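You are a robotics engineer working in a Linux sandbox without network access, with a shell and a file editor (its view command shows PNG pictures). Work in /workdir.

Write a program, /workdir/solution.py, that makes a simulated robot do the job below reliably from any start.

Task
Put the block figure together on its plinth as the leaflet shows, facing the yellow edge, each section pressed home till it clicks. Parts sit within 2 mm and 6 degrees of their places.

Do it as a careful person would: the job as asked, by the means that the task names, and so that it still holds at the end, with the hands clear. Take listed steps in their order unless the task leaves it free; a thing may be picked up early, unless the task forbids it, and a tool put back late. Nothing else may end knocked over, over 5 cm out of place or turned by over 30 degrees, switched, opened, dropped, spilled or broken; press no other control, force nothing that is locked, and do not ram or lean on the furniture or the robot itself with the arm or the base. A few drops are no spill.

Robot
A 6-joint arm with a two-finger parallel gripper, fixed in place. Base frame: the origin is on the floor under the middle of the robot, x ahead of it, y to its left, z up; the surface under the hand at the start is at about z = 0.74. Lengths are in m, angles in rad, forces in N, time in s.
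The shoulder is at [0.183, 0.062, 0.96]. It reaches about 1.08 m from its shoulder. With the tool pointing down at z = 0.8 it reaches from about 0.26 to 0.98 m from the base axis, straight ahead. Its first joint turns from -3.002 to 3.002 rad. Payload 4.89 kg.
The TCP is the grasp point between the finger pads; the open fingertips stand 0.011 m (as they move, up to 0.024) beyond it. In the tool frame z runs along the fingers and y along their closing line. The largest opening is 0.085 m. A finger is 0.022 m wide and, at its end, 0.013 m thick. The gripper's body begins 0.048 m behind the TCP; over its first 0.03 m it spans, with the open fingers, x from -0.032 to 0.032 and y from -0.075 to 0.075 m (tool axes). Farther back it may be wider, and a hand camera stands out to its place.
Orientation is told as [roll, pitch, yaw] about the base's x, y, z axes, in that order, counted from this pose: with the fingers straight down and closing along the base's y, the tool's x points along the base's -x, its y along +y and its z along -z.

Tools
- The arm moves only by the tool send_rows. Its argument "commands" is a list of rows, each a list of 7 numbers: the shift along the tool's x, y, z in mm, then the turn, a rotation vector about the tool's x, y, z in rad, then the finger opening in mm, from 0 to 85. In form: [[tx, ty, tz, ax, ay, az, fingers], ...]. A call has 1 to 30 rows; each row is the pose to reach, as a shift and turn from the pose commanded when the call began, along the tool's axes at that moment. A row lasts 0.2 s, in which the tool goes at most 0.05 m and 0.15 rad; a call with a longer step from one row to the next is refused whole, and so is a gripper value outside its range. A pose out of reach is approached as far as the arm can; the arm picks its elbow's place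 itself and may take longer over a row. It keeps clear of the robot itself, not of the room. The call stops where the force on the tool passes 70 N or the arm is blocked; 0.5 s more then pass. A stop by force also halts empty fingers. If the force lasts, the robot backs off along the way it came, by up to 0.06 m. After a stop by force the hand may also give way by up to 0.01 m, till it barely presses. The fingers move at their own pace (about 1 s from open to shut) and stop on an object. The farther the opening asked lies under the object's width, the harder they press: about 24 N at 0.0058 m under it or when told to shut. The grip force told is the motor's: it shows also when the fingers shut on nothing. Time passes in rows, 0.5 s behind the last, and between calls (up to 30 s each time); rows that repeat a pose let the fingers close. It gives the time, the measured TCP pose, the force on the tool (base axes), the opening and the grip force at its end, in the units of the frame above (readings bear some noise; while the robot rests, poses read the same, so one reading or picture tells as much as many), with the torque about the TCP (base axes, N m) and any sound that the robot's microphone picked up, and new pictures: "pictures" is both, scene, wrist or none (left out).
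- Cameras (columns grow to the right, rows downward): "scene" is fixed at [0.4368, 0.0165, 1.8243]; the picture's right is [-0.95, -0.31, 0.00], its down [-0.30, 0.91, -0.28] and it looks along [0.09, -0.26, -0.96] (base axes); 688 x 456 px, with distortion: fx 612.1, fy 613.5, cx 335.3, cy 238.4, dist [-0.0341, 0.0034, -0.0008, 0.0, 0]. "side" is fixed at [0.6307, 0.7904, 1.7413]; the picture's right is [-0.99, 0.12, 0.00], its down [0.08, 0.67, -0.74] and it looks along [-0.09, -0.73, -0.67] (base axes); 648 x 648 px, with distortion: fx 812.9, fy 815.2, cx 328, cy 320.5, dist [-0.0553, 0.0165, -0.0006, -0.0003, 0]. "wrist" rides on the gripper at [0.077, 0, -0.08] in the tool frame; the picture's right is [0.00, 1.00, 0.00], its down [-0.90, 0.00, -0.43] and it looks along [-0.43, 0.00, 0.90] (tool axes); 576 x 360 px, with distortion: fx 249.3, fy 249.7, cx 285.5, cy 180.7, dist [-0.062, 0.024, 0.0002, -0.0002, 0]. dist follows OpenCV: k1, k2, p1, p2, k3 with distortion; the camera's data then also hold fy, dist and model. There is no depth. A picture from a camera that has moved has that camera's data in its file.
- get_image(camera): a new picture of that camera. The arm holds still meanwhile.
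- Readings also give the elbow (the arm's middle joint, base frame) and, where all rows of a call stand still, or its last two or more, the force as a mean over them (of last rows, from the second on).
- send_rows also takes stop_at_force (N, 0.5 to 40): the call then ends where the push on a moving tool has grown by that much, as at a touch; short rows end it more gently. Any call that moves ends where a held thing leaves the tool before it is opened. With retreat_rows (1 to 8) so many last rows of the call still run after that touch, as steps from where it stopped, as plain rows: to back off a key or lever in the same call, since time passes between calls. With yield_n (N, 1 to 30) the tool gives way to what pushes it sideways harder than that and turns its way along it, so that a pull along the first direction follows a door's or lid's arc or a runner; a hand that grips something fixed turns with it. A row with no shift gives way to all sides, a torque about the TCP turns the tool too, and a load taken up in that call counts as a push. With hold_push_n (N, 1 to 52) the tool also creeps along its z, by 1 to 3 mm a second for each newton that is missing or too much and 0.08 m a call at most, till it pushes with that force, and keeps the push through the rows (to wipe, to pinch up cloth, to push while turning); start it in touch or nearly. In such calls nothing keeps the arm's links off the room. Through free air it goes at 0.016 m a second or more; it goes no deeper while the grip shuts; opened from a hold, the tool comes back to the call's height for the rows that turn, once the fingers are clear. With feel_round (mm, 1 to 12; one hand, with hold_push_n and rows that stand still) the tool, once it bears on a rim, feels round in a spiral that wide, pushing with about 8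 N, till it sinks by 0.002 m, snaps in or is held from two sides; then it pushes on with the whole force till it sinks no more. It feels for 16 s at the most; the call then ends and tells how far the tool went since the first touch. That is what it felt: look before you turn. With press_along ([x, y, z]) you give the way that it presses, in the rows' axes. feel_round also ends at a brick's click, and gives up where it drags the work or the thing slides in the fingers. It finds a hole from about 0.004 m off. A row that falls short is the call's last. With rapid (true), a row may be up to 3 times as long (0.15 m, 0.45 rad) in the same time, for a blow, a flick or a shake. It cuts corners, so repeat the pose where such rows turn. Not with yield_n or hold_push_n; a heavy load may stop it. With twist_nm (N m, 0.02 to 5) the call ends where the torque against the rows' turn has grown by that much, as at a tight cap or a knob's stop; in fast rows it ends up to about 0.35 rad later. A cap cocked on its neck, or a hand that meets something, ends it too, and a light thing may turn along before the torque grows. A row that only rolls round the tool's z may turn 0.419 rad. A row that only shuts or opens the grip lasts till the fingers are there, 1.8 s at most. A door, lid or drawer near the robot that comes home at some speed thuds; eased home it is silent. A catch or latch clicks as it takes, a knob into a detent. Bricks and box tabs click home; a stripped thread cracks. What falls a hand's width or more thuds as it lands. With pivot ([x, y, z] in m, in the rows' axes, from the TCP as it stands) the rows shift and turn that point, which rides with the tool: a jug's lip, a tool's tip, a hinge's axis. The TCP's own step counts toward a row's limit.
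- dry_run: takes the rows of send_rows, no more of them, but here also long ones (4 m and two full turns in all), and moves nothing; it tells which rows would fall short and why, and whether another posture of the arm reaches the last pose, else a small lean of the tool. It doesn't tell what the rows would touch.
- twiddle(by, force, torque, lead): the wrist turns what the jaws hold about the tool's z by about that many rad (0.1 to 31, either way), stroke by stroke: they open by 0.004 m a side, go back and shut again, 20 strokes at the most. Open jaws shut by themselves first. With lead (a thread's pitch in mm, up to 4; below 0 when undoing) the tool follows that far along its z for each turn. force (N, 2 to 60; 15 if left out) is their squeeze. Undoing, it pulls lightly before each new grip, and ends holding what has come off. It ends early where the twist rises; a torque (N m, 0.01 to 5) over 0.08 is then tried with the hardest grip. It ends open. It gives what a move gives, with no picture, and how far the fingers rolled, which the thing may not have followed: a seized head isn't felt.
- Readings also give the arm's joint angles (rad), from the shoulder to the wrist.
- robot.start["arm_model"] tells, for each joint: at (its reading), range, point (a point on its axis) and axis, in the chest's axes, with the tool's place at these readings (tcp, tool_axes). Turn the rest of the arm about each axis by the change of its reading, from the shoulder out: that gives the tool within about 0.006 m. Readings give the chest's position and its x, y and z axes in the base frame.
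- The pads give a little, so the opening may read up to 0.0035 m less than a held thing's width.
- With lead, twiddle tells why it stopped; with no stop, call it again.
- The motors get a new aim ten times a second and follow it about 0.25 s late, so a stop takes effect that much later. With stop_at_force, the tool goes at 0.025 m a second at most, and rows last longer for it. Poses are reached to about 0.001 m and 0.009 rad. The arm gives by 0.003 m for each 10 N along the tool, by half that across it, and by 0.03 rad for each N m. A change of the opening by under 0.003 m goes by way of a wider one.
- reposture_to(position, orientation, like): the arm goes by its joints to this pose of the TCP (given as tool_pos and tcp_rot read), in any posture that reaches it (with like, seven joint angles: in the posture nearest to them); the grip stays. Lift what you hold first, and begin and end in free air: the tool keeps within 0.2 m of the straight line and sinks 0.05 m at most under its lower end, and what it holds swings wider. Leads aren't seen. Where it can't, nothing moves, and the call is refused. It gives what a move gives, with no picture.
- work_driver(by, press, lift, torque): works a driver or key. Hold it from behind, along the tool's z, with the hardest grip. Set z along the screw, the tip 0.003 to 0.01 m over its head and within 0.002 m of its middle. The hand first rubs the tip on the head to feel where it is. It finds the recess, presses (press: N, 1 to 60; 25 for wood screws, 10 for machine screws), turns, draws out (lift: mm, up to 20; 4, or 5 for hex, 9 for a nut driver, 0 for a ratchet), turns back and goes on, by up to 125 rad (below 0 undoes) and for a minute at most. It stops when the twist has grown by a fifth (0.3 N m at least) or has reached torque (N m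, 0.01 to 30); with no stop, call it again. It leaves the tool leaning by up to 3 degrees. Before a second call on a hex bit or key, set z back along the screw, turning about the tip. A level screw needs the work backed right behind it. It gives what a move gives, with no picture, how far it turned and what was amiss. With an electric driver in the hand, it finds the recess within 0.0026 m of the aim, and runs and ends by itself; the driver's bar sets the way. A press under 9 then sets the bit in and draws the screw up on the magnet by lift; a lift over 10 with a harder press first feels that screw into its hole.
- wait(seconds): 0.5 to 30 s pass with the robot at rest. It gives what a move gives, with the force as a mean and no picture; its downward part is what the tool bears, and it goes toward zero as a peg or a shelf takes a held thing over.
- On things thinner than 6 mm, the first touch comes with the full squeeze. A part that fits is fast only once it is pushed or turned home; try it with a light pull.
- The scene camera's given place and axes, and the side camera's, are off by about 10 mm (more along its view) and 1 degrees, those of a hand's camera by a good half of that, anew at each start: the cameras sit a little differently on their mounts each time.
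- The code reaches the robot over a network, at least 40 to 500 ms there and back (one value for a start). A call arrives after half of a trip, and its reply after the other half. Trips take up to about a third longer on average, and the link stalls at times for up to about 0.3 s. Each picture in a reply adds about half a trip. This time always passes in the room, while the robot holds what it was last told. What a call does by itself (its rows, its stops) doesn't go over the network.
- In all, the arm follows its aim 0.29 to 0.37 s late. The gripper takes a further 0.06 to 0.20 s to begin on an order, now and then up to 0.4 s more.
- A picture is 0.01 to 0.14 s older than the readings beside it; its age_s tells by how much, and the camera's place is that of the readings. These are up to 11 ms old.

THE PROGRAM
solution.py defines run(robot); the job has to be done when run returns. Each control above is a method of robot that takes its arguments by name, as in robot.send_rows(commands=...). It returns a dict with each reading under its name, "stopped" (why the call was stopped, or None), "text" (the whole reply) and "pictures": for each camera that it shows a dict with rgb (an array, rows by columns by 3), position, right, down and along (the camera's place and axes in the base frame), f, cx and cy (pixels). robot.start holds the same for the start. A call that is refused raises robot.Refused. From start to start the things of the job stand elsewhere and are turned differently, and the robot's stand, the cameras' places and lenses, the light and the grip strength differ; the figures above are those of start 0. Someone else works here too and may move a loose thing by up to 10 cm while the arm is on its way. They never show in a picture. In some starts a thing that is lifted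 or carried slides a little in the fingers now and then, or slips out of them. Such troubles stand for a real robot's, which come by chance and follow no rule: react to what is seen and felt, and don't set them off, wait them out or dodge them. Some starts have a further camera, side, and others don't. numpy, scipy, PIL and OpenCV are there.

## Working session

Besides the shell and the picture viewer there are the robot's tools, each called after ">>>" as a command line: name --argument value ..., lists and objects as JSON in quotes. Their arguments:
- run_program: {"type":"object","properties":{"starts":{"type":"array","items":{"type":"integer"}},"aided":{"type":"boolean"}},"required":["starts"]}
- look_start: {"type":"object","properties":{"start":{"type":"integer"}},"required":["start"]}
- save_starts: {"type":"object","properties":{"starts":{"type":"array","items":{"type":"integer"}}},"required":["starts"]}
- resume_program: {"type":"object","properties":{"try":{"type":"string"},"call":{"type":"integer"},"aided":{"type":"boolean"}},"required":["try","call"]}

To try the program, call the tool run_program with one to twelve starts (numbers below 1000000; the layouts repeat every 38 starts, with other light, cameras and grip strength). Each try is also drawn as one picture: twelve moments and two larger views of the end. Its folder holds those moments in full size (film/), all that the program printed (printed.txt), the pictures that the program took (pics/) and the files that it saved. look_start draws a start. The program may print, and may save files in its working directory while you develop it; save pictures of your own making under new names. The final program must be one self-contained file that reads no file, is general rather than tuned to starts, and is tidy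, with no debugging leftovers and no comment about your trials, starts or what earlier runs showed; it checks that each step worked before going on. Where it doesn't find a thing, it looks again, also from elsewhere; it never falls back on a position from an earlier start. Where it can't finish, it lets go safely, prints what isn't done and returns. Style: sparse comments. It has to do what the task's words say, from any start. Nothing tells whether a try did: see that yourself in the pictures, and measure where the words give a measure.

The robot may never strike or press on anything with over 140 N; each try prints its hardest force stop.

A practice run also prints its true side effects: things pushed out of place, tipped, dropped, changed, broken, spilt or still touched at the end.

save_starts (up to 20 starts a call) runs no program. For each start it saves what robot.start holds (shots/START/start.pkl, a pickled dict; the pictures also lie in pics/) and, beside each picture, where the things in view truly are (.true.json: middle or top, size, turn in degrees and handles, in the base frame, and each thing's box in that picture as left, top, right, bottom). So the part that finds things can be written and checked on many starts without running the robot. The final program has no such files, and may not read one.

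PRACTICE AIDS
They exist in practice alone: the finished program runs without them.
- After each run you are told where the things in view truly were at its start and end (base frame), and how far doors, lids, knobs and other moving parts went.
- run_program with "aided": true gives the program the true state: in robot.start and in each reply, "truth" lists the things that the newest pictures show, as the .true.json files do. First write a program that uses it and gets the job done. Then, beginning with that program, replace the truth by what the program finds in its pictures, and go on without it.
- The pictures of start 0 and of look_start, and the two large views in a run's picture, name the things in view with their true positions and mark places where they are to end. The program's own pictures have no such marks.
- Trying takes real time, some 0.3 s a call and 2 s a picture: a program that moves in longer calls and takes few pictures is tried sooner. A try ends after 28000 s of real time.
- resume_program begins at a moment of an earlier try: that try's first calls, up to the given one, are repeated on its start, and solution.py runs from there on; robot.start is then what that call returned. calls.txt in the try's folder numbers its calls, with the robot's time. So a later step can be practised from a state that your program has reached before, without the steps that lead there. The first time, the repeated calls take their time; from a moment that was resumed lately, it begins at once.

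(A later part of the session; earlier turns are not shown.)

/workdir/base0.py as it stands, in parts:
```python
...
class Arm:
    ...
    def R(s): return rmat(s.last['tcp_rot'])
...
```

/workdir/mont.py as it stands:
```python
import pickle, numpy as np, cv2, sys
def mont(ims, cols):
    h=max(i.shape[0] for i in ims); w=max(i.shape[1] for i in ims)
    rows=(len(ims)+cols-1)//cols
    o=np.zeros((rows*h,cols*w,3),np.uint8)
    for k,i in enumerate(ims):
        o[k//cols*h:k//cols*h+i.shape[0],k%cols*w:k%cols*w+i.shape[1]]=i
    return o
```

```bash
cd /workdir; mkdir -p src; cat > src/a_geom.py <<'E'
"""Builds the block figure on its plinth, section by section, guided by the wrist camera."""
import base64
import itertools
import zlib

import cv2
import numpy as np
from scipy import ndimage
from scipy.spatial import cKDTree
from scipy.spatial.transform import Rotation

MM = 0.001
DEG = np.pi / 180
TABLE = 0.74
EX, EY, EZ = np.eye(3)
TOOL_DOWN = np.diag([-1.0, 1.0, -1.0])


# ---------------------------------------------------------------- poses

def rot(vector):
    return Rotation.from_rotvec(vector).as_matrix()


def rotvec(matrix):
    return Rotation.from_matrix(matrix[:3, :3]).as_rotvec()


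def pose(place=(0, 0, 0), axes=np.eye(3)):
    T = np.eye(4)
    T[:3, :3], T[:3, 3] = axes, place
    return T


def inv(T):
    return pose(-T[:3, :3].T @ T[:3, 3], T[:3, :3].T)


def apply(T, points):
    return points @ T[:3, :3].T + T[:3, 3]


def shifted(T, by):
    return pose(T[:3, 3] + by, T[:3, :3])


def unit(v):
    return v / np.maximum(np.linalg.norm(v, axis=-1, keepdims=True), 1e-12)


def wrap(angle):
    return (angle + np.pi) % (2 * np.pi) - np.pi


def angle_between(A, B):
    return np.arccos(np.clip((np.trace(A[:3, :3].T @ B[:3, :3]) - 1) / 2, -1, 1))


def lean(T):
    return np.arccos(np.clip(T[2, 2], -1, 1))


def blend(A, B, s):
    turn = rot(rotvec(inv(A) @ B) * s)
    return pose(A[:3, 3] + s * (B[:3, 3] - A[:3, 3]), A[:3, :3] @ turn)


def grid(*axes):
    return np.stack(np.meshgrid(*axes, indexing='ij'), -1).reshape(-1, len(axes))


def entry(boxes, origin, rays):
    """Distance along each ray to the first of the boxes (inf if none), and the axis of the face it meets."""
    step = 1 / np.where(np.abs(rays) < 1e-9, 1e-9, rays)
    best, axis = np.full(rays.shape[:-1], np.inf), np.zeros(rays.shape[:-1], int)
    for low, high in boxes:
        a, b = (low - origin) * step, (high - origin) * step
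        near, far = np.minimum(a, b), np.maximum(a, b)
        t = np.maximum(np.maximum(near[..., 0], near[..., 1]), near[..., 2])
        out = np.minimum(np.minimum(far[..., 0], far[..., 1]), far[..., 2])
        hit = (t < out) & (t > 0) & (t < best)
        best[hit], axis[hit] = t[hit], near[hit].argmax(-1)
    return best, axis


# ---------------------------------------------------------------- the kit

BLACK, YELLOW, RED, WHITE, PEG, BASE = range(6)
TOP, SIDE, UNDER = range(3)
CLASSES = 19
PEG_HEIGHT = 9.6


def face_class(colour, axis, sign):
    """Pixel class of a face; 0 is everything that is no part of the kit."""
    return 1 + 3 * colour + np.where(axis == 2, np.where(sign > 0, TOP, UNDER), SIDE)


def colour_of(kind):
    return (kind - 1) // 3


def block(colour, width, depth, z0, z1, x=0, y=0):
    return colour, np.array([[x - width / 2, y - depth / 2, z0], [x + width / 2, y + depth / 2, z1]]) * MM


def pair(colour, width, depth, z0, z1, x, y=0):
    return [block(colour, width, depth, z0, z1, s * x, y) for s in (-1, 1)]


def peg(width, depth, z, x=0):
    return block(PEG, width, depth, z, z + PEG_HEIGHT, x)


class Shape:
    """A section made of blocks: x to the right, y to its back, z up from the middle of its socket."""

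    def __init__(self, solids, paint=(), turns=1):
        self.boxes = np.array([box for _, box in solids])
        self.low, self.high = self.boxes[:, 0].min(0), self.boxes[:, 1].max(0)
        self.centre = (self.low + self.high) / 2
        self.radius = np.linalg.norm(self.high - self.low) / 2
        self.corners = np.concatenate([grid(*box.T) for box in self.boxes])
        self.twins = [pose(axes=rot(EZ * 2 * np.pi * k / turns)) for k in range(turns)]
        blocks = [*solids, *paint]
        self.cuts = [np.unique(np.round([box[:, k] for _, box in blocks], 6)) for k in range(3)]
        self.cells = np.full([len(c) + 1 for c in self.cuts], -1)
        for colour, box in blocks:
            self.cells[tuple(slice(*np.searchsorted(c, box[:, k] + 1e-5)) for k, c in enumerate(self.cuts))] = colour
        self._sample()

    def colour_at(self, points):
        return self.cells[tuple(np.searchsorted(c, points[..., k]) for k, c in enumerate(self.cuts))]

    def _sample(self):
        """Spreads points over the faces, and along the lines where a face or its colour ends."""
        faces, edges = [], []
        spacing = np.clip(self.radius / 6, 4 * MM, 8 * MM)
        for cell in np.argwhere(self.cells >= 0):
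            colour = self.cells[tuple(cell)]
            low, high = np.array([c[i - 1:i + 1] for c, i in zip(self.cuts, cell)]).T

            def spread(fixed, pitch):
                counts = [1 if k in fixed else max(1, round((high[k] - low[k]) / pitch)) for k in range(3)]
                return grid(*[[(high if fixed[k] > 0 else low)[k]] if k in fixed
                              else low[k] + (high[k] - low[k]) * (np.arange(n) + 0.5) / n for k, n in enumerate(counts)])

            for axis, sign in itertools.product(range(3), (-1, 1)):
                normal = sign * np.eye(3, dtype=int)[axis]
                if self.cells[tuple(cell + normal)] >= 0:
                    continue
                kind = face_class(colour, axis, sign)
                points = spread({axis: sign}, spacing)
                area = np.prod(np.delete(high - low, axis)) / len(points)
                faces += [[*p, *normal, area, kind] for p in points]
                for across, side in itertools.product(set(range(3)) - {axis}, (-1, 1)):
                    out = side * np.eye(3, dtype=int)[across]
                    if self.cells[tuple(cell + out)] != colour or self.cells[tuple(cell + out + normal)] >= 0:
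                        if high[3 - axis - across] - low[3 - axis - across] > 1.5 * MM:
                            edges += [[*p, *normal, *out, kind] for p in spread({axis: sign, across: side}, spacing / 1.6)]
        faces, edges = np.array(faces), np.array(edges)
        self.points, self.normals, self.areas, self.kinds = faces[:, :3], faces[:, 3:6], faces[:, 6], faces[:, 7].astype(int)
        self.edge_points, self.edge_normals, self.edge_outward = edges[:, :3], edges[:, 3:6], edges[:, 6:9]
        self.edge_kinds = edges[:, 9].astype(int)

    def cast(self, origin, rays):
        """Distance and pixel class where rays, in the shape's frame, meet it."""
        distance, axis = entry(self.boxes, origin, rays)
        hit = np.isfinite(distance)
        kinds = np.zeros(distance.shape, int)
        d, axis = rays[hit], axis[hit]
        sign = -np.sign(d[np.arange(len(d)), axis])
        colour = self.colour_at(origin + d * distance[hit, None] - np.eye(3)[axis] * sign[:, None] * 2e-5)
        kinds[hit] = np.where(colour >= 0, face_class(colour, axis, sign), 0)
        return np.where(kinds > 0, distance, np.inf), kinds

    def middle(self, T):
        return apply(T, self.centre)

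    def gap(self, A, B):
        """How far apart two poses are, as distance and angle, the shape's symmetry allowed for."""
        return np.linalg.norm(self.middle(A) - self.middle(B)), min(angle_between(A @ S, B) for S in self.twins)


def leg(colour):
    return Shape([block(colour, 32, 48, 0, 12, y=-8), block(BLACK, 32, 32, 12, 36), peg(15, 15, 36)],
                 [block(colour, 32, 32, 12, 18)])


def arm(colour, side):
    return Shape([block(BLACK, 32, 32, 0, 18), block(colour, 32, 32, 18, 42, 8 * side), peg(15, 7, 42, 8 * side)],
                 [block(BLACK, 32, 32, 18, 24, 8 * side)])


def hand(colour):
    return Shape([block(colour, 32, 24, 0, 18), *pair(colour, 8, 24, 18, 30, 12)], turns=2)


PLINTH = Shape([block(BASE, 140, 104, 0, 18), block(WHITE, 112, 80, 18, 24), peg(15, 15, 24, -24), peg(15, 15, 24, 24)],
               [block(YELLOW, 112, 8, 18, 24, y=-36)])
HIP = Shape([block(BLACK, 80, 32, 0, 18), block(BLACK, 64, 48, 0, 18), peg(31, 15, 18)],
            [block(YELLOW, 16, 8, 6, 18, y=-20)])
BELLY = Shape([block(YELLOW, 80, 32, 0, 18), block(YELLOW, 64, 48, 0, 18), peg(47, 15, 18)],
              [*pair(BLACK, 16, 8, 6, 12, 16, -20), *pair(BLACK, 16, 8, 6, 12, 16, 20)], turns=2)
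CHEST = Shape([block(BLACK, 160, 32, 0, 24), block(BLACK, 64, 48, 0, 24), *(peg(15, 15, 24, x) for x in (-64, 0, 64))],
              pair(YELLOW, 16, 8, 12, 24, 16, -20))
NECK = Shape([block(YELLOW, 48, 32, 0, 18), peg(31, 15, 18)], turns=2)
SNOUT = Shape([block(BLACK, 64, 32, 0, 18), block(BLACK, 48, 48, 0, 18), block(WHITE, 32, 16, 0, 18, y=-24), peg(47, 15, 18)],
              [block(BLACK, 16, 8, 12, 18, y=-28)])
BROW = Shape([block(BLACK, 80, 32, 0, 24), block(BLACK, 96, 32, 12, 24), block(BLACK, 64, 48, 0, 24),
              peg(15, 15, 24), peg(7, 7, 24, -36), peg(7, 7, 24, 36)],
             pair(YELLOW, 16, 8, 6, 18, 16, -20))
CROWN = Shape([block(YELLOW, 32, 32, 0, 18), *pair(YELLOW, 8, 8, 18, 24, 12, -12), *pair(YELLOW, 8, 8, 18, 24, 12, 12)], turns=4)
EAR = Shape([block(BLACK, 24, 24, 0, 24)], [block(YELLOW, 24, 8, 12, 24), block(YELLOW, 8, 24, 12, 24)], turns=4)
E
cat > src/b_view.py <<'E'


# ---------------------------------------------------------------- the gripper

def tip_reach(opening):
    """How far the fingertips stand beyond the TCP; the fingers swing on an arc."""
    return np.sqrt(0.05715 ** 2 - (opening / 2 - 0.006) ** 2) - 0.033


def finger_boxes(opening):
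    half, tip = opening / 2, tip_reach(opening)
    right = np.array([[[-0.011, half, tip - 0.020], [0.011, half + 0.013, tip]],
                      [[-0.011, half, tip - 0.038], [0.011, half + 0.017, tip - 0.020]],
                      [[-0.014, half + 0.002, tip - 0.050], [0.014, half + 0.034, tip - 0.038]],
                      [[-0.020, 0.0, -0.080], [0.020, max(half + 0.034, 0.064), tip - 0.048]]])
    return np.concatenate([right, np.sort(right * [1, -1, 1], axis=1)])


# ---------------------------------------------------------------- pictures

class View:
    """A picture with its camera. `mount` is the shared correction of the camera's given pose."""

    def __init__(self, picture, mount, tool=None, opening=0.0):
        self.rgb, self.mount, self.tool, self.opening = picture['rgb'], mount, tool, opening
        u, _, vt = np.linalg.svd(np.array([picture['right'], picture['down'], picture['along']], float).T)
        self.given = pose(picture['position'], u @ vt)
        self.focal = np.array([picture['f'], picture.get('fy', picture['f'])])
        self.middle = np.array([picture['cx'], picture['cy']])
        self.dist = np.array(picture.get('dist', np.zeros(5)), float)
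        self.size = np.array(self.rgb.shape[1::-1])
        self.maps = None

    @property
    def camera(self):
        return self.given @ self.mount

    @property
    def eye(self):
        return self.camera[:3, 3]

    def _bend(self, x, y):
        k1, k2, p1, p2, k3 = self.dist
        r = np.minimum(x * x + y * y, 3.0)
        gain = 1 + r * (k1 + r * (k2 + r * k3))
        return x * gain + 2 * p1 * x * y + p2 * (r + 2 * x * x), y * gain + p1 * (r + 2 * y * y) + 2 * p2 * x * y

    def pixels(self, local):
        """Pixels of points in the camera's frame; those behind it land far outside."""
        z = np.maximum(local[..., 2], 1e-4)
        return np.stack(self._bend(local[..., 0] / z, local[..., 1] / z), -1) * self.focal + self.middle

    def project(self, points):
        return self.pixels(apply(inv(self.camera), points))

    def rays(self, pixels):
        aim = (pixels - self.middle) / self.focal
        flat = aim.copy()
        for _ in range(4):
            flat += aim - np.stack(self._bend(flat[..., 0], flat[..., 1]), -1)
        return unit(np.concatenate([flat, np.ones_like(flat[..., :1])], -1)) @ self.camera[:3, :3].T

    def inside(self, pixels, margin=0):
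        return ((pixels >= margin) & (pixels <= self.size - 1 - margin)).all(-1)

    def finger_distance(self, rays, margin=1.5 * MM):
        if self.tool is None:
            return np.full(rays.shape[:-1], np.inf)
        back = inv(self.tool)
        grown = finger_boxes(self.opening) + np.array([[-margin], [margin]])
        return entry(grown, apply(back, self.eye), rays @ back[:3, :3].T)[0]

    def trace(self, things, rays):
        """Distance, pixel class and index of the first of the things, each a (shape, pose), that rays meet."""
        distance, eye = np.full(len(rays), np.inf), self.eye
        kinds, owner = np.zeros(len(rays), int), np.full(len(rays), -1)
        for i, (shape, T) in enumerate(things):
            to = shape.middle(T) - eye
            near = np.flatnonzero(rays @ to > np.sqrt(max(to @ to - shape.radius ** 2, 0)) - 1e-4)
            if len(near):
                d, k = shape.cast(apply(inv(T), eye), rays[near] @ T[:3, :3])
                first = d < distance[near]
                distance[near[first]], kinds[near[first]], owner[near[first]] = d[first], k[first], i
        return distance, kinds, owner

    def outline(self, shape, T, others=()):
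        """The visible edge points of a shape: place in it, pixel, outward way in the picture and the two classes."""
        world = apply(T, shape.edge_points)
        sight = unit(world - self.eye)
        pixels = self.project(world)
        keep = (np.sum(sight * (shape.edge_normals @ T[:3, :3].T), 1) < -0.12) & self.inside(pixels, 3)
        local, world, pixels, kinds = shape.edge_points[keep], world[keep], pixels[keep], shape.edge_kinds[keep]
        outward = shape.edge_outward[keep] @ T[:3, :3].T
        along = unit(self.project(world + np.cross(outward, shape.edge_normals[keep] @ T[:3, :3].T) * 1e-4) - pixels)
        way = along[:, ::-1] * [1, -1]
        way *= np.sign(np.sum(way * (self.project(world + outward * 1e-4) - pixels), 1))[:, None]
        rays = self.rays(np.concatenate([pixels - 1.2 * way, pixels + 1.5 * way]))
        distance, seen, owner = (a.reshape(2, -1) for a in self.trace([(shape, T), *others], rays))
        reach = np.linalg.norm(world - self.eye, axis=1)
        covered = (self.finger_distance(rays).reshape(2, -1) < reach - 4 * MM).any(0)
        keep = ((seen[0] == kinds) & (owner[0] == 0) & (np.abs(distance[0] - reach) < 0.04 * reach) & ~covered
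                & (seen[1] != kinds) & (distance[1] > 0.96 * reach))
        return local[keep], pixels[keep], way[keep], kinds[keep], seen[1][keep]
E
cat > dev.py <<'E'
import pickle,glob,json,sys,time,os
for f in sorted(glob.glob('/workdir/src/[a-x]_*.py')): exec(compile(open(f).read(),f,'exec'))
from mont import mont
SH={'figure plinth':PLINTH,'white-booted leg':leg(WHITE),'red-booted leg':leg(RED),'hip section':HIP,'belly section':BELLY,'chest section':CHEST,'neck section':NECK,'snout section':SNOUT,'brow section':BROW,'little crown':CROWN,'figure ear':EAR,'white-sleeved arm':arm(WHITE,-1),'red-sleeved arm':arm(RED,1),'white figure hand':hand(WHITE),'red figure hand':hand(RED)}
def toolpose(c): return pose(c['tool_pos'],Rotation.from_euler('xyz',c['tcp_rot']).as_matrix()@TOOL_DOWN)
def truepose(x):
    s=SH[x['name']]; R=rot(EZ*x['yaw']*DEG); c=s.centre.copy()
    if s is PLINTH: c[1]-=0.0005
    T=pose(np.array(x['centre'])-R@c,R)
    for z in (0.74,0.748):
        if abs(T[2,3]-z)<0.0012: T[2,3]=z-0.0001
    return T
def load(run):
    L=pickle.load(open(run+'/log.pkl','rb')); M=np.eye(4); V=[]
    for c in L:
        v=View(c,M,toolpose(c),c['gw']); v.truth=c['truth']; v.tag=c['tag']; V.append(v)
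    return V,M
def draw(v,things,f=4,box=None,gamma=0.7):
    im=((v.rgb[...,::-1]/255.)**gamma*255).astype(np.uint8)
    x0,y0,x1,y1=box if box is not None else (0,0,*v.size)
    im=cv2.copyMakeBorder(im,300,300,300,300,0)[y0+300:y1+300,x0+300:x1+300]
    im=cv2.resize(im,None,fx=f,fy=f,interpolation=cv2.INTER_CUBIC)
    for i,(s,T) in enumerate(things):
        _,p,w,k,o=v.outline(s,T,things[:i]+things[i+1:])
        for q in p: cv2.circle(im,tuple(np.round((q-[x0,y0]+.5)*f-.5).astype(int)),1,(255,0,255),-1)
    return im
def crop(v,s,T,things=None,size=(400,300),k=1.15):
    c=v.project(s.middle(T)); r=s.radius/np.linalg.norm(s.middle(T)-v.eye)*v.focal[0]*k
    w=int(r)+1; h=int(w*size[1]/size[0]); c=np.clip(c,-50,v.size+50).astype(int); w=min(w,240);h=min(h,180)
    return cv2.resize(draw(v,things if things is not None else [(s,T)],size[0]/(2*w),(c[0]-w,c[1]-h,c[0]+w,c[1]+h)),size)
E
cat > boot.py <<'E'
from dev import *
def colour_edges(v,px,way,w):
    if not hasattr(v,'lab'):
        v.lab=cv2.GaussianBlur(np.sqrt(v.rgb.astype('f')/255),(0,0),0.9)
    t=np.arange(-w-1,w+1.01,0.5); P=(px[:,None]+way[:,None]*t[:,None]).astype('f')
    al=way[:,::-1]*[1,-1]; pr=0
    for k in (-2,0,2):
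        Q=(P+al[:,None]*k).astype('f'); pr=pr+cv2.remap(v.lab,Q[...,0],Q[...,1],cv2.INTER_LINEAR,borderMode=cv2.BORDER_REPLICATE)/3
    g=np.linalg.norm(pr[:,4:]-pr[:,:-4],axis=-1); t=t[2:-2]
    i=(g*np.exp(-.5*(t/w)**2)).argmax(1); return t[i],np.minimum(g[np.arange(len(i)),i]/.2,1)**2
def calib(V,M,sched=((12,1),(8,1),(6,0),(4,0),(3,0),(3,0))):
    for w,far in sched:
        obs=[]
        for v in V:
            th=[(SH[x['name']],truepose(x)) for x in v.truth if x['tilt']==0]
            X=[];Pp=[];W=[];Q=[]
            for i,(s,T) in enumerate(th):
                if not v.inside(v.project(s.middle(T))) or (far and np.linalg.norm(s.middle(T)-v.eye)<.2): continue
                l,p,way,a,b=v.outline(s,T,th[:i]+th[i+1:]); k=colour_of(a)!=colour_of(b)
                k&=~((colour_of(a)==WHITE)&(b==0))
                if k.sum()<5: continue
                l,p,way=l[k],p[k],way[k]
                o,q=colour_edges(v,p,way,w); X.append(apply(T,l));Pp.append(p+way*o[:,None]);W.append(way);Q.append(q)
            if X: obs.append((v,apply(inv(v.given),np.concatenate(X)),np.concatenate(Pp),np.concatenate(W),np.concatenate(Q)))
        q=np.concatenate([o[4] for o in obs])
        def res(m): return np.concatenate([np.sum((v.pixels(apply(inv(m),X))-p)*way,1) for v,X,p,way,_ in obs])
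        for it in range(5):
            r=res(M); J=np.stack([(res(M@pose(e[:3],rot(e[3:])))-r)/1e-5 for e in np.eye(6)*1e-5],1)
            ww=q/(1+(r/(w/4))**2); d=-np.linalg.solve(J.T@(J*ww[:,None]),J.T@(ww*r)); M[:]=M@pose(d[:3],rot(d[3:]))
    return np.median(np.abs(r[q>.5]))
if __name__=='__main__':
    out={}
    for run in sorted(glob.glob('runs/00[78]_*'))+['runs/005_start5']:
        V,M=load(run)
        if '005' in run: M[:]=np.eye(4); e=calib(V[::2],M,((14,1),(10,1),(8,0),(6,0),(4,0),(3,0),(3,0)))
        else: e=calib(V[:16],M)
        print(run,np.round(M[:3,3]*1000,1),np.round(rotvec(M)/DEG,2),round(e,2),flush=True); out[run]=M.copy()
    pickle.dump(out,open('mounts0.pkl','wb'))
E
time python3 boot.py
```

```text
runs/007_start38 [-0.9  2.9 10.5] [ 0.5  -0.01  0.13] 0.5
runs/007_start41 [ -3.9  -3.  -11.5] [ 0.02 -0.62 -0.37] 0.5
runs/007_start42 [ 0.3 -0.6 -0.8] [-0.07 -0.02  0.11] 0.5
runs/007_start44 [-2.6  1.2  7. ] [ 0.09  0.34 -0.66] 0.51
runs/008_start46 [ 2.2  5.2 -0.9] [-0.17  0.1   0.2 ] 0.5
runs/008_start48 [ 4.3 -3.3  5.1] [ 0.15 -0.15 -0.11] 0.5
runs/008_start49 [-1.7  0.4 -8.8] [-0.85 -0.42 -0.41] 0.51
runs/008_start53 [ 2.2 -5.4  4.6] [ 0.3  -0.22  0.3 ] 0.5
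runs/008_start55 [-2.1 -4.5  9.4] [ 0.14 -0.03 -0.23] 0.5
runs/008_start63 [ 4.7 -5.1 -6. ] [-0.1   0.23 -0.25] 0.5
runs/008_start64 [ 7.2  1.5 -7.6] [0.31 0.05 0.21] 0.5
runs/008_start65 [ 4.5  0.6 -8.4] [-0.1   0.27 -0.24] 0.5
runs/008_start67 [ 8.7  0.7 -3. ] [-0.42  0.37  0.22] 0.52
runs/008_start70 [-3.2 -2.   2.8] [-0.76  0.2  -0.3 ] 0.5
runs/008_start73 [3.2 2.2 5.2] [ 0.24  0.12 -0.55] 0.5
runs/008_start75 [-4.6  2.8 -4. ] [-0.75  0.46 -0.6 ] 0.5
runs/005_start5 [ 0.8 -2.7 -1.3] [-0.18 -0.17 -0.3 ] 0.51
real	1m21.579s
user	1m18.649s
sys	0m0.725s
```

```bash
cd /workdir; cat > ov.py <<'E'
from dev import *
MS=pickle.load(open('mounts0.pkl','rb'))
run='runs/005_start5';V,M=load(run);M[:]=MS[run]
ims=[]
for i,v in enumerate(V):
    if i%4 not in ((0,2) if i//4 in(2,4,5,8,11,12,9) else (1,)): continue
    x=min([x for x in v.truth if x['name']==v.tag],key=lambda x:np.linalg.norm(np.array(x['centre'])-v.tool[:3,3]))
    ims.append(crop(v,SH[x['name']],truepose(x),size=(400,320),k=1.1)[::-1,::-1])
cv2.imwrite('v/m.png',mont(ims,5))
run='runs/006_start5';V,M=load(run);M[:]=MS['runs/005_start5']
ims=[]
for v in V[:4]:
    im=draw(v,[],1.5,gamma=.5); p=grid(np.arange(576),np.arange(360)).astype(float)
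    m=np.isfinite(v.finger_distance(v.rays(p),0)).reshape(576,360).T.astype('u1'); m=cv2.resize(m,None,fx=1.5,fy=1.5)
    cv2.drawContours(im,cv2.findContours(m,cv2.RETR_LIST,cv2.CHAIN_APPROX_NONE)[0],-1,(255,0,255),1); ims.append(im)
cv2.imwrite('v/a.png',mont(ims,2))
E
python3 ov.py
```

```text
(no output)
```

View /workdir/v/m.png

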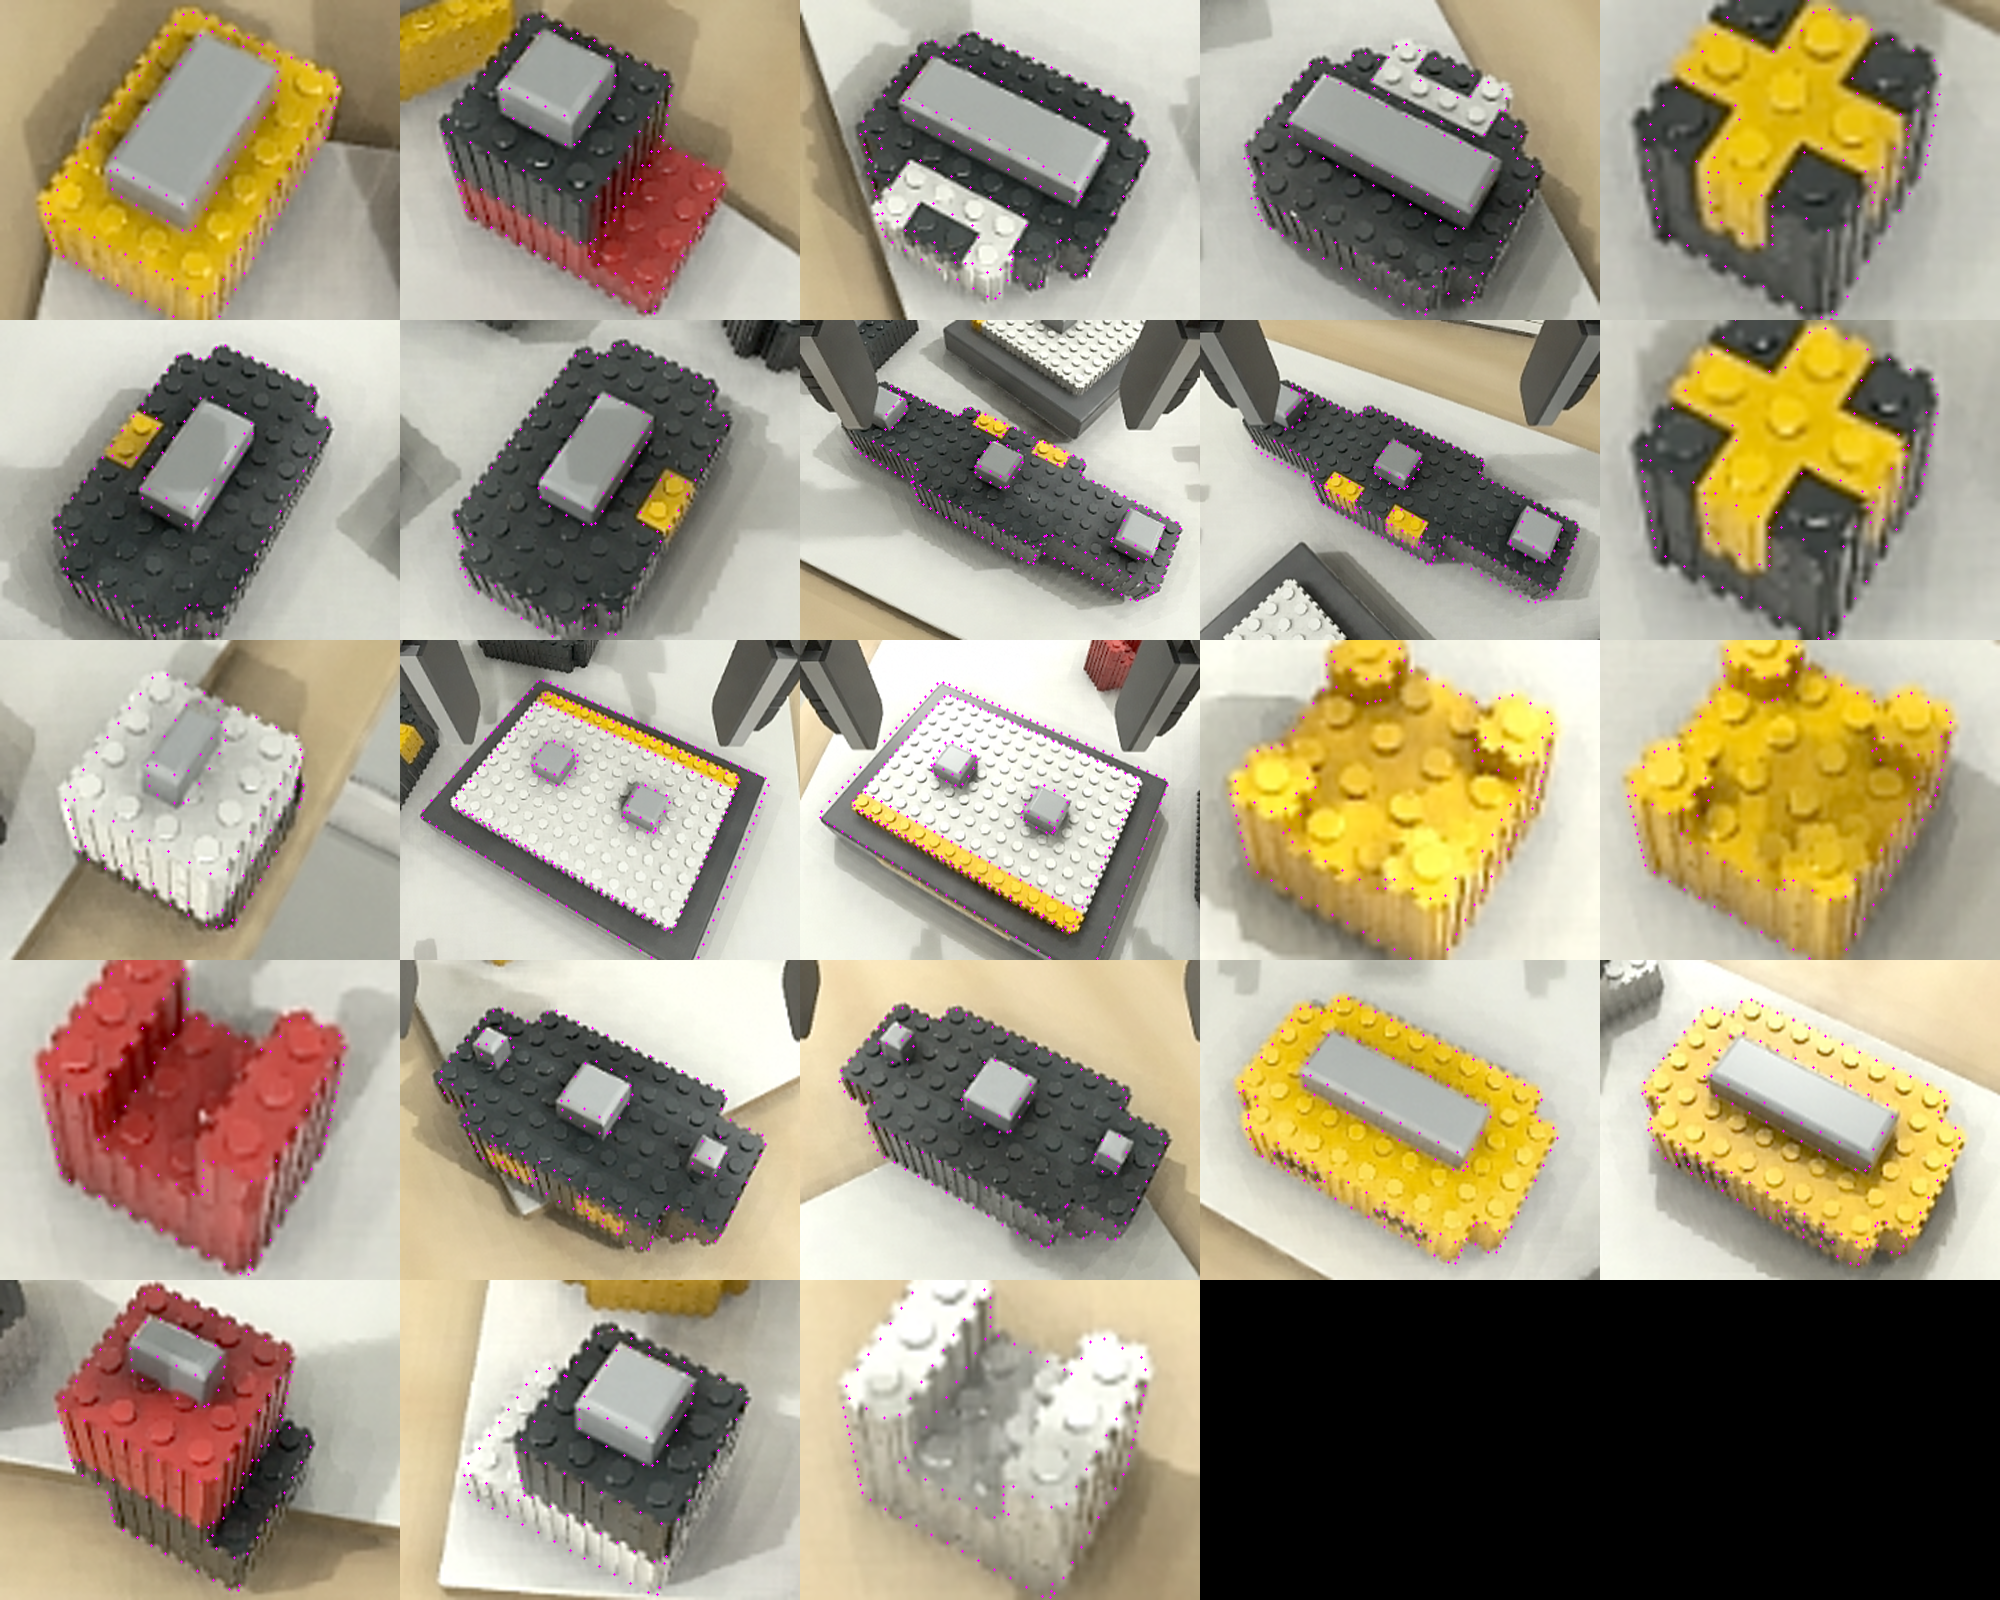

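View /workdir/v/a.png

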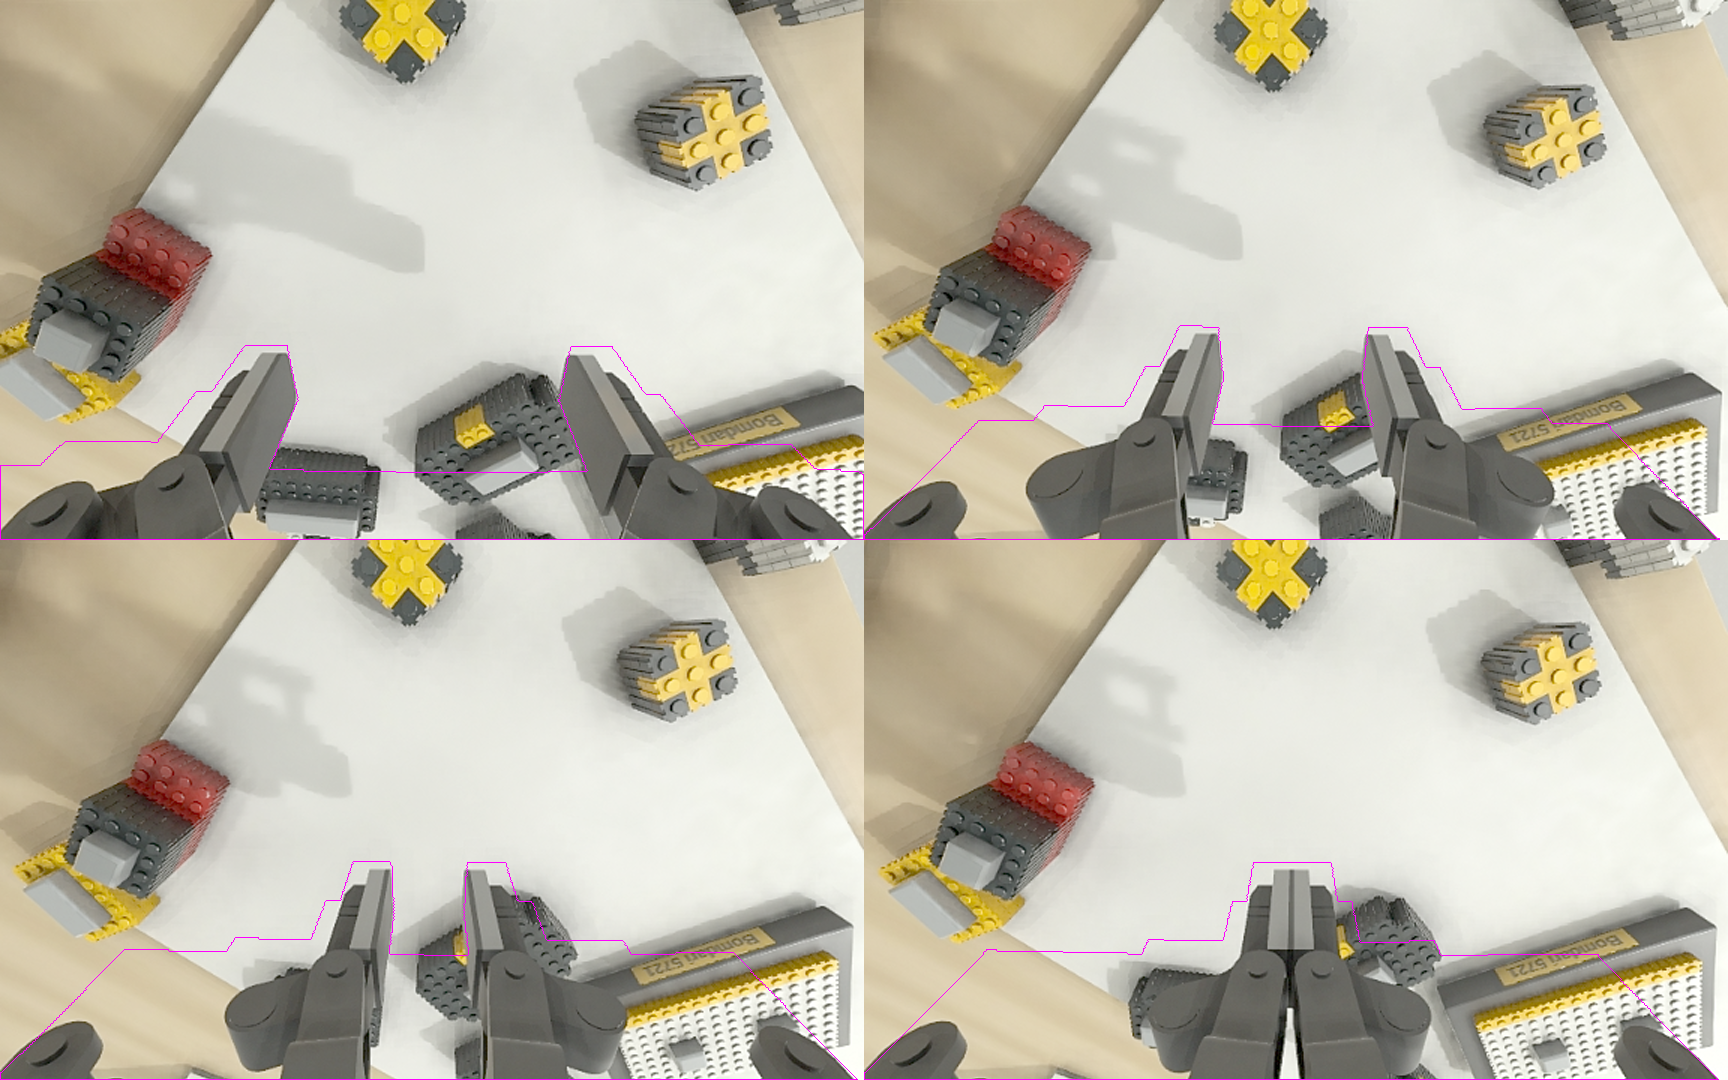

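```bash
cd /workdir; python3 - <<'E'
import re
s=open('src/b_view.py').read()
a=s.index("    right = np.array(");b=s.index("    return np.concatenate([right")
s=s[:a]+"""    right = np.array([[[-0.011, half, tip - 0.040], [0.011, half + 0.0135, tip]],
                      [[-0.014, half + 0.001, tip - 0.052], [0.014, half + 0.019, tip - 0.039]],
                      [[-0.014, half + 0.010, tip - 0.064], [0.014, half + 0.035, tip - 0.046]],
                      [[-0.020, half / 2, -0.075], [0.020, half + 0.018, tip - 0.056]],
                      [[-0.014, 0.052, -0.075], [0.014, 0.075, -0.048]]])
"""+s[b:]
open('src/b_view.py','w').write(s)
E
cat > ov.py <<'E'
from boot import *
MS=pickle.load(open('mounts0.pkl','rb'))
run='runs/006_start5';V,M=load(run);M[:]=MS['runs/005_start5']
ims=[]
for v in V[:3]+[V[i] for i in (5,6,21,22,46,47)]:
    im=draw(v,[],1,gamma=.5); p=grid(np.arange(576),np.arange(360)).astype(float)
    m=np.isfinite(v.finger_distance(v.rays(p),0)).reshape(576,360).T.astype('u1')
    cv2.drawContours(im,cv2.findContours(m,cv2.RETR_LIST,cv2.CHAIN_APPROX_NONE)[0],-1,(255,0,255),1); ims.append(im)
cv2.imwrite('v/a.png',mont(ims,3))
rows=[]
for run in sorted(MS)[:12]:
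    V,M=load(run);M[:]=MS[run]
    for v in V:
        x=[x for x in v.truth if x['name']=='figure plinth' and x['tilt']==0]
        if not x: continue
        T=truepose(x[0])
        if np.linalg.norm(T[:3,3]-v.eye)>.22: continue
        l,p,way,a,b=v.outline(PLINTH,T)
        if len(l)<5: continue
        o,q=colour_edges(v,p,way,5)
        for ax in [0]:
            side=np.where(np.abs(np.abs(l[:,0])-.07)<1e-5,0,np.where(np.abs(np.abs(l[:,1])-.052)<1e-5,1,-1))
            k=(colour_of(a)==BASE)&(b==0)&(q>.5)&(side>=0)&((np.abs(l[:,2]-.018)<1e-5)|(l[:,2]<1e-5))
            J=[np.sum((v.project(apply(T,l+d*1e-3))-p)*way,1) for d in (np.sign(l)*EX*(side==0)[:,None],np.sign(l)*EY*(side==1)[:,None],EZ*(l[:,2:]>.01),EZ*(l[:,2:]<.01))]
            rows.append(np.c_[np.stack(J,1),o][k])
A=np.concatenate(rows); w=np.ones(len(A))
for i in range(10):
    d=np.linalg.lstsq(A[:,:4]*w[:,None],A[:,4]*w,rcond=None)[0]; r=A[:,4]-A[:,:4]@d; w=1/np.sqrt(1+r**2)
print(len(A),d,np.median(abs(r)))
E
python3 ov.py
```

```text
1938 [-0.36499184  0.22671286 -0.9666412   3.68212416] 0.8246748813446132
```

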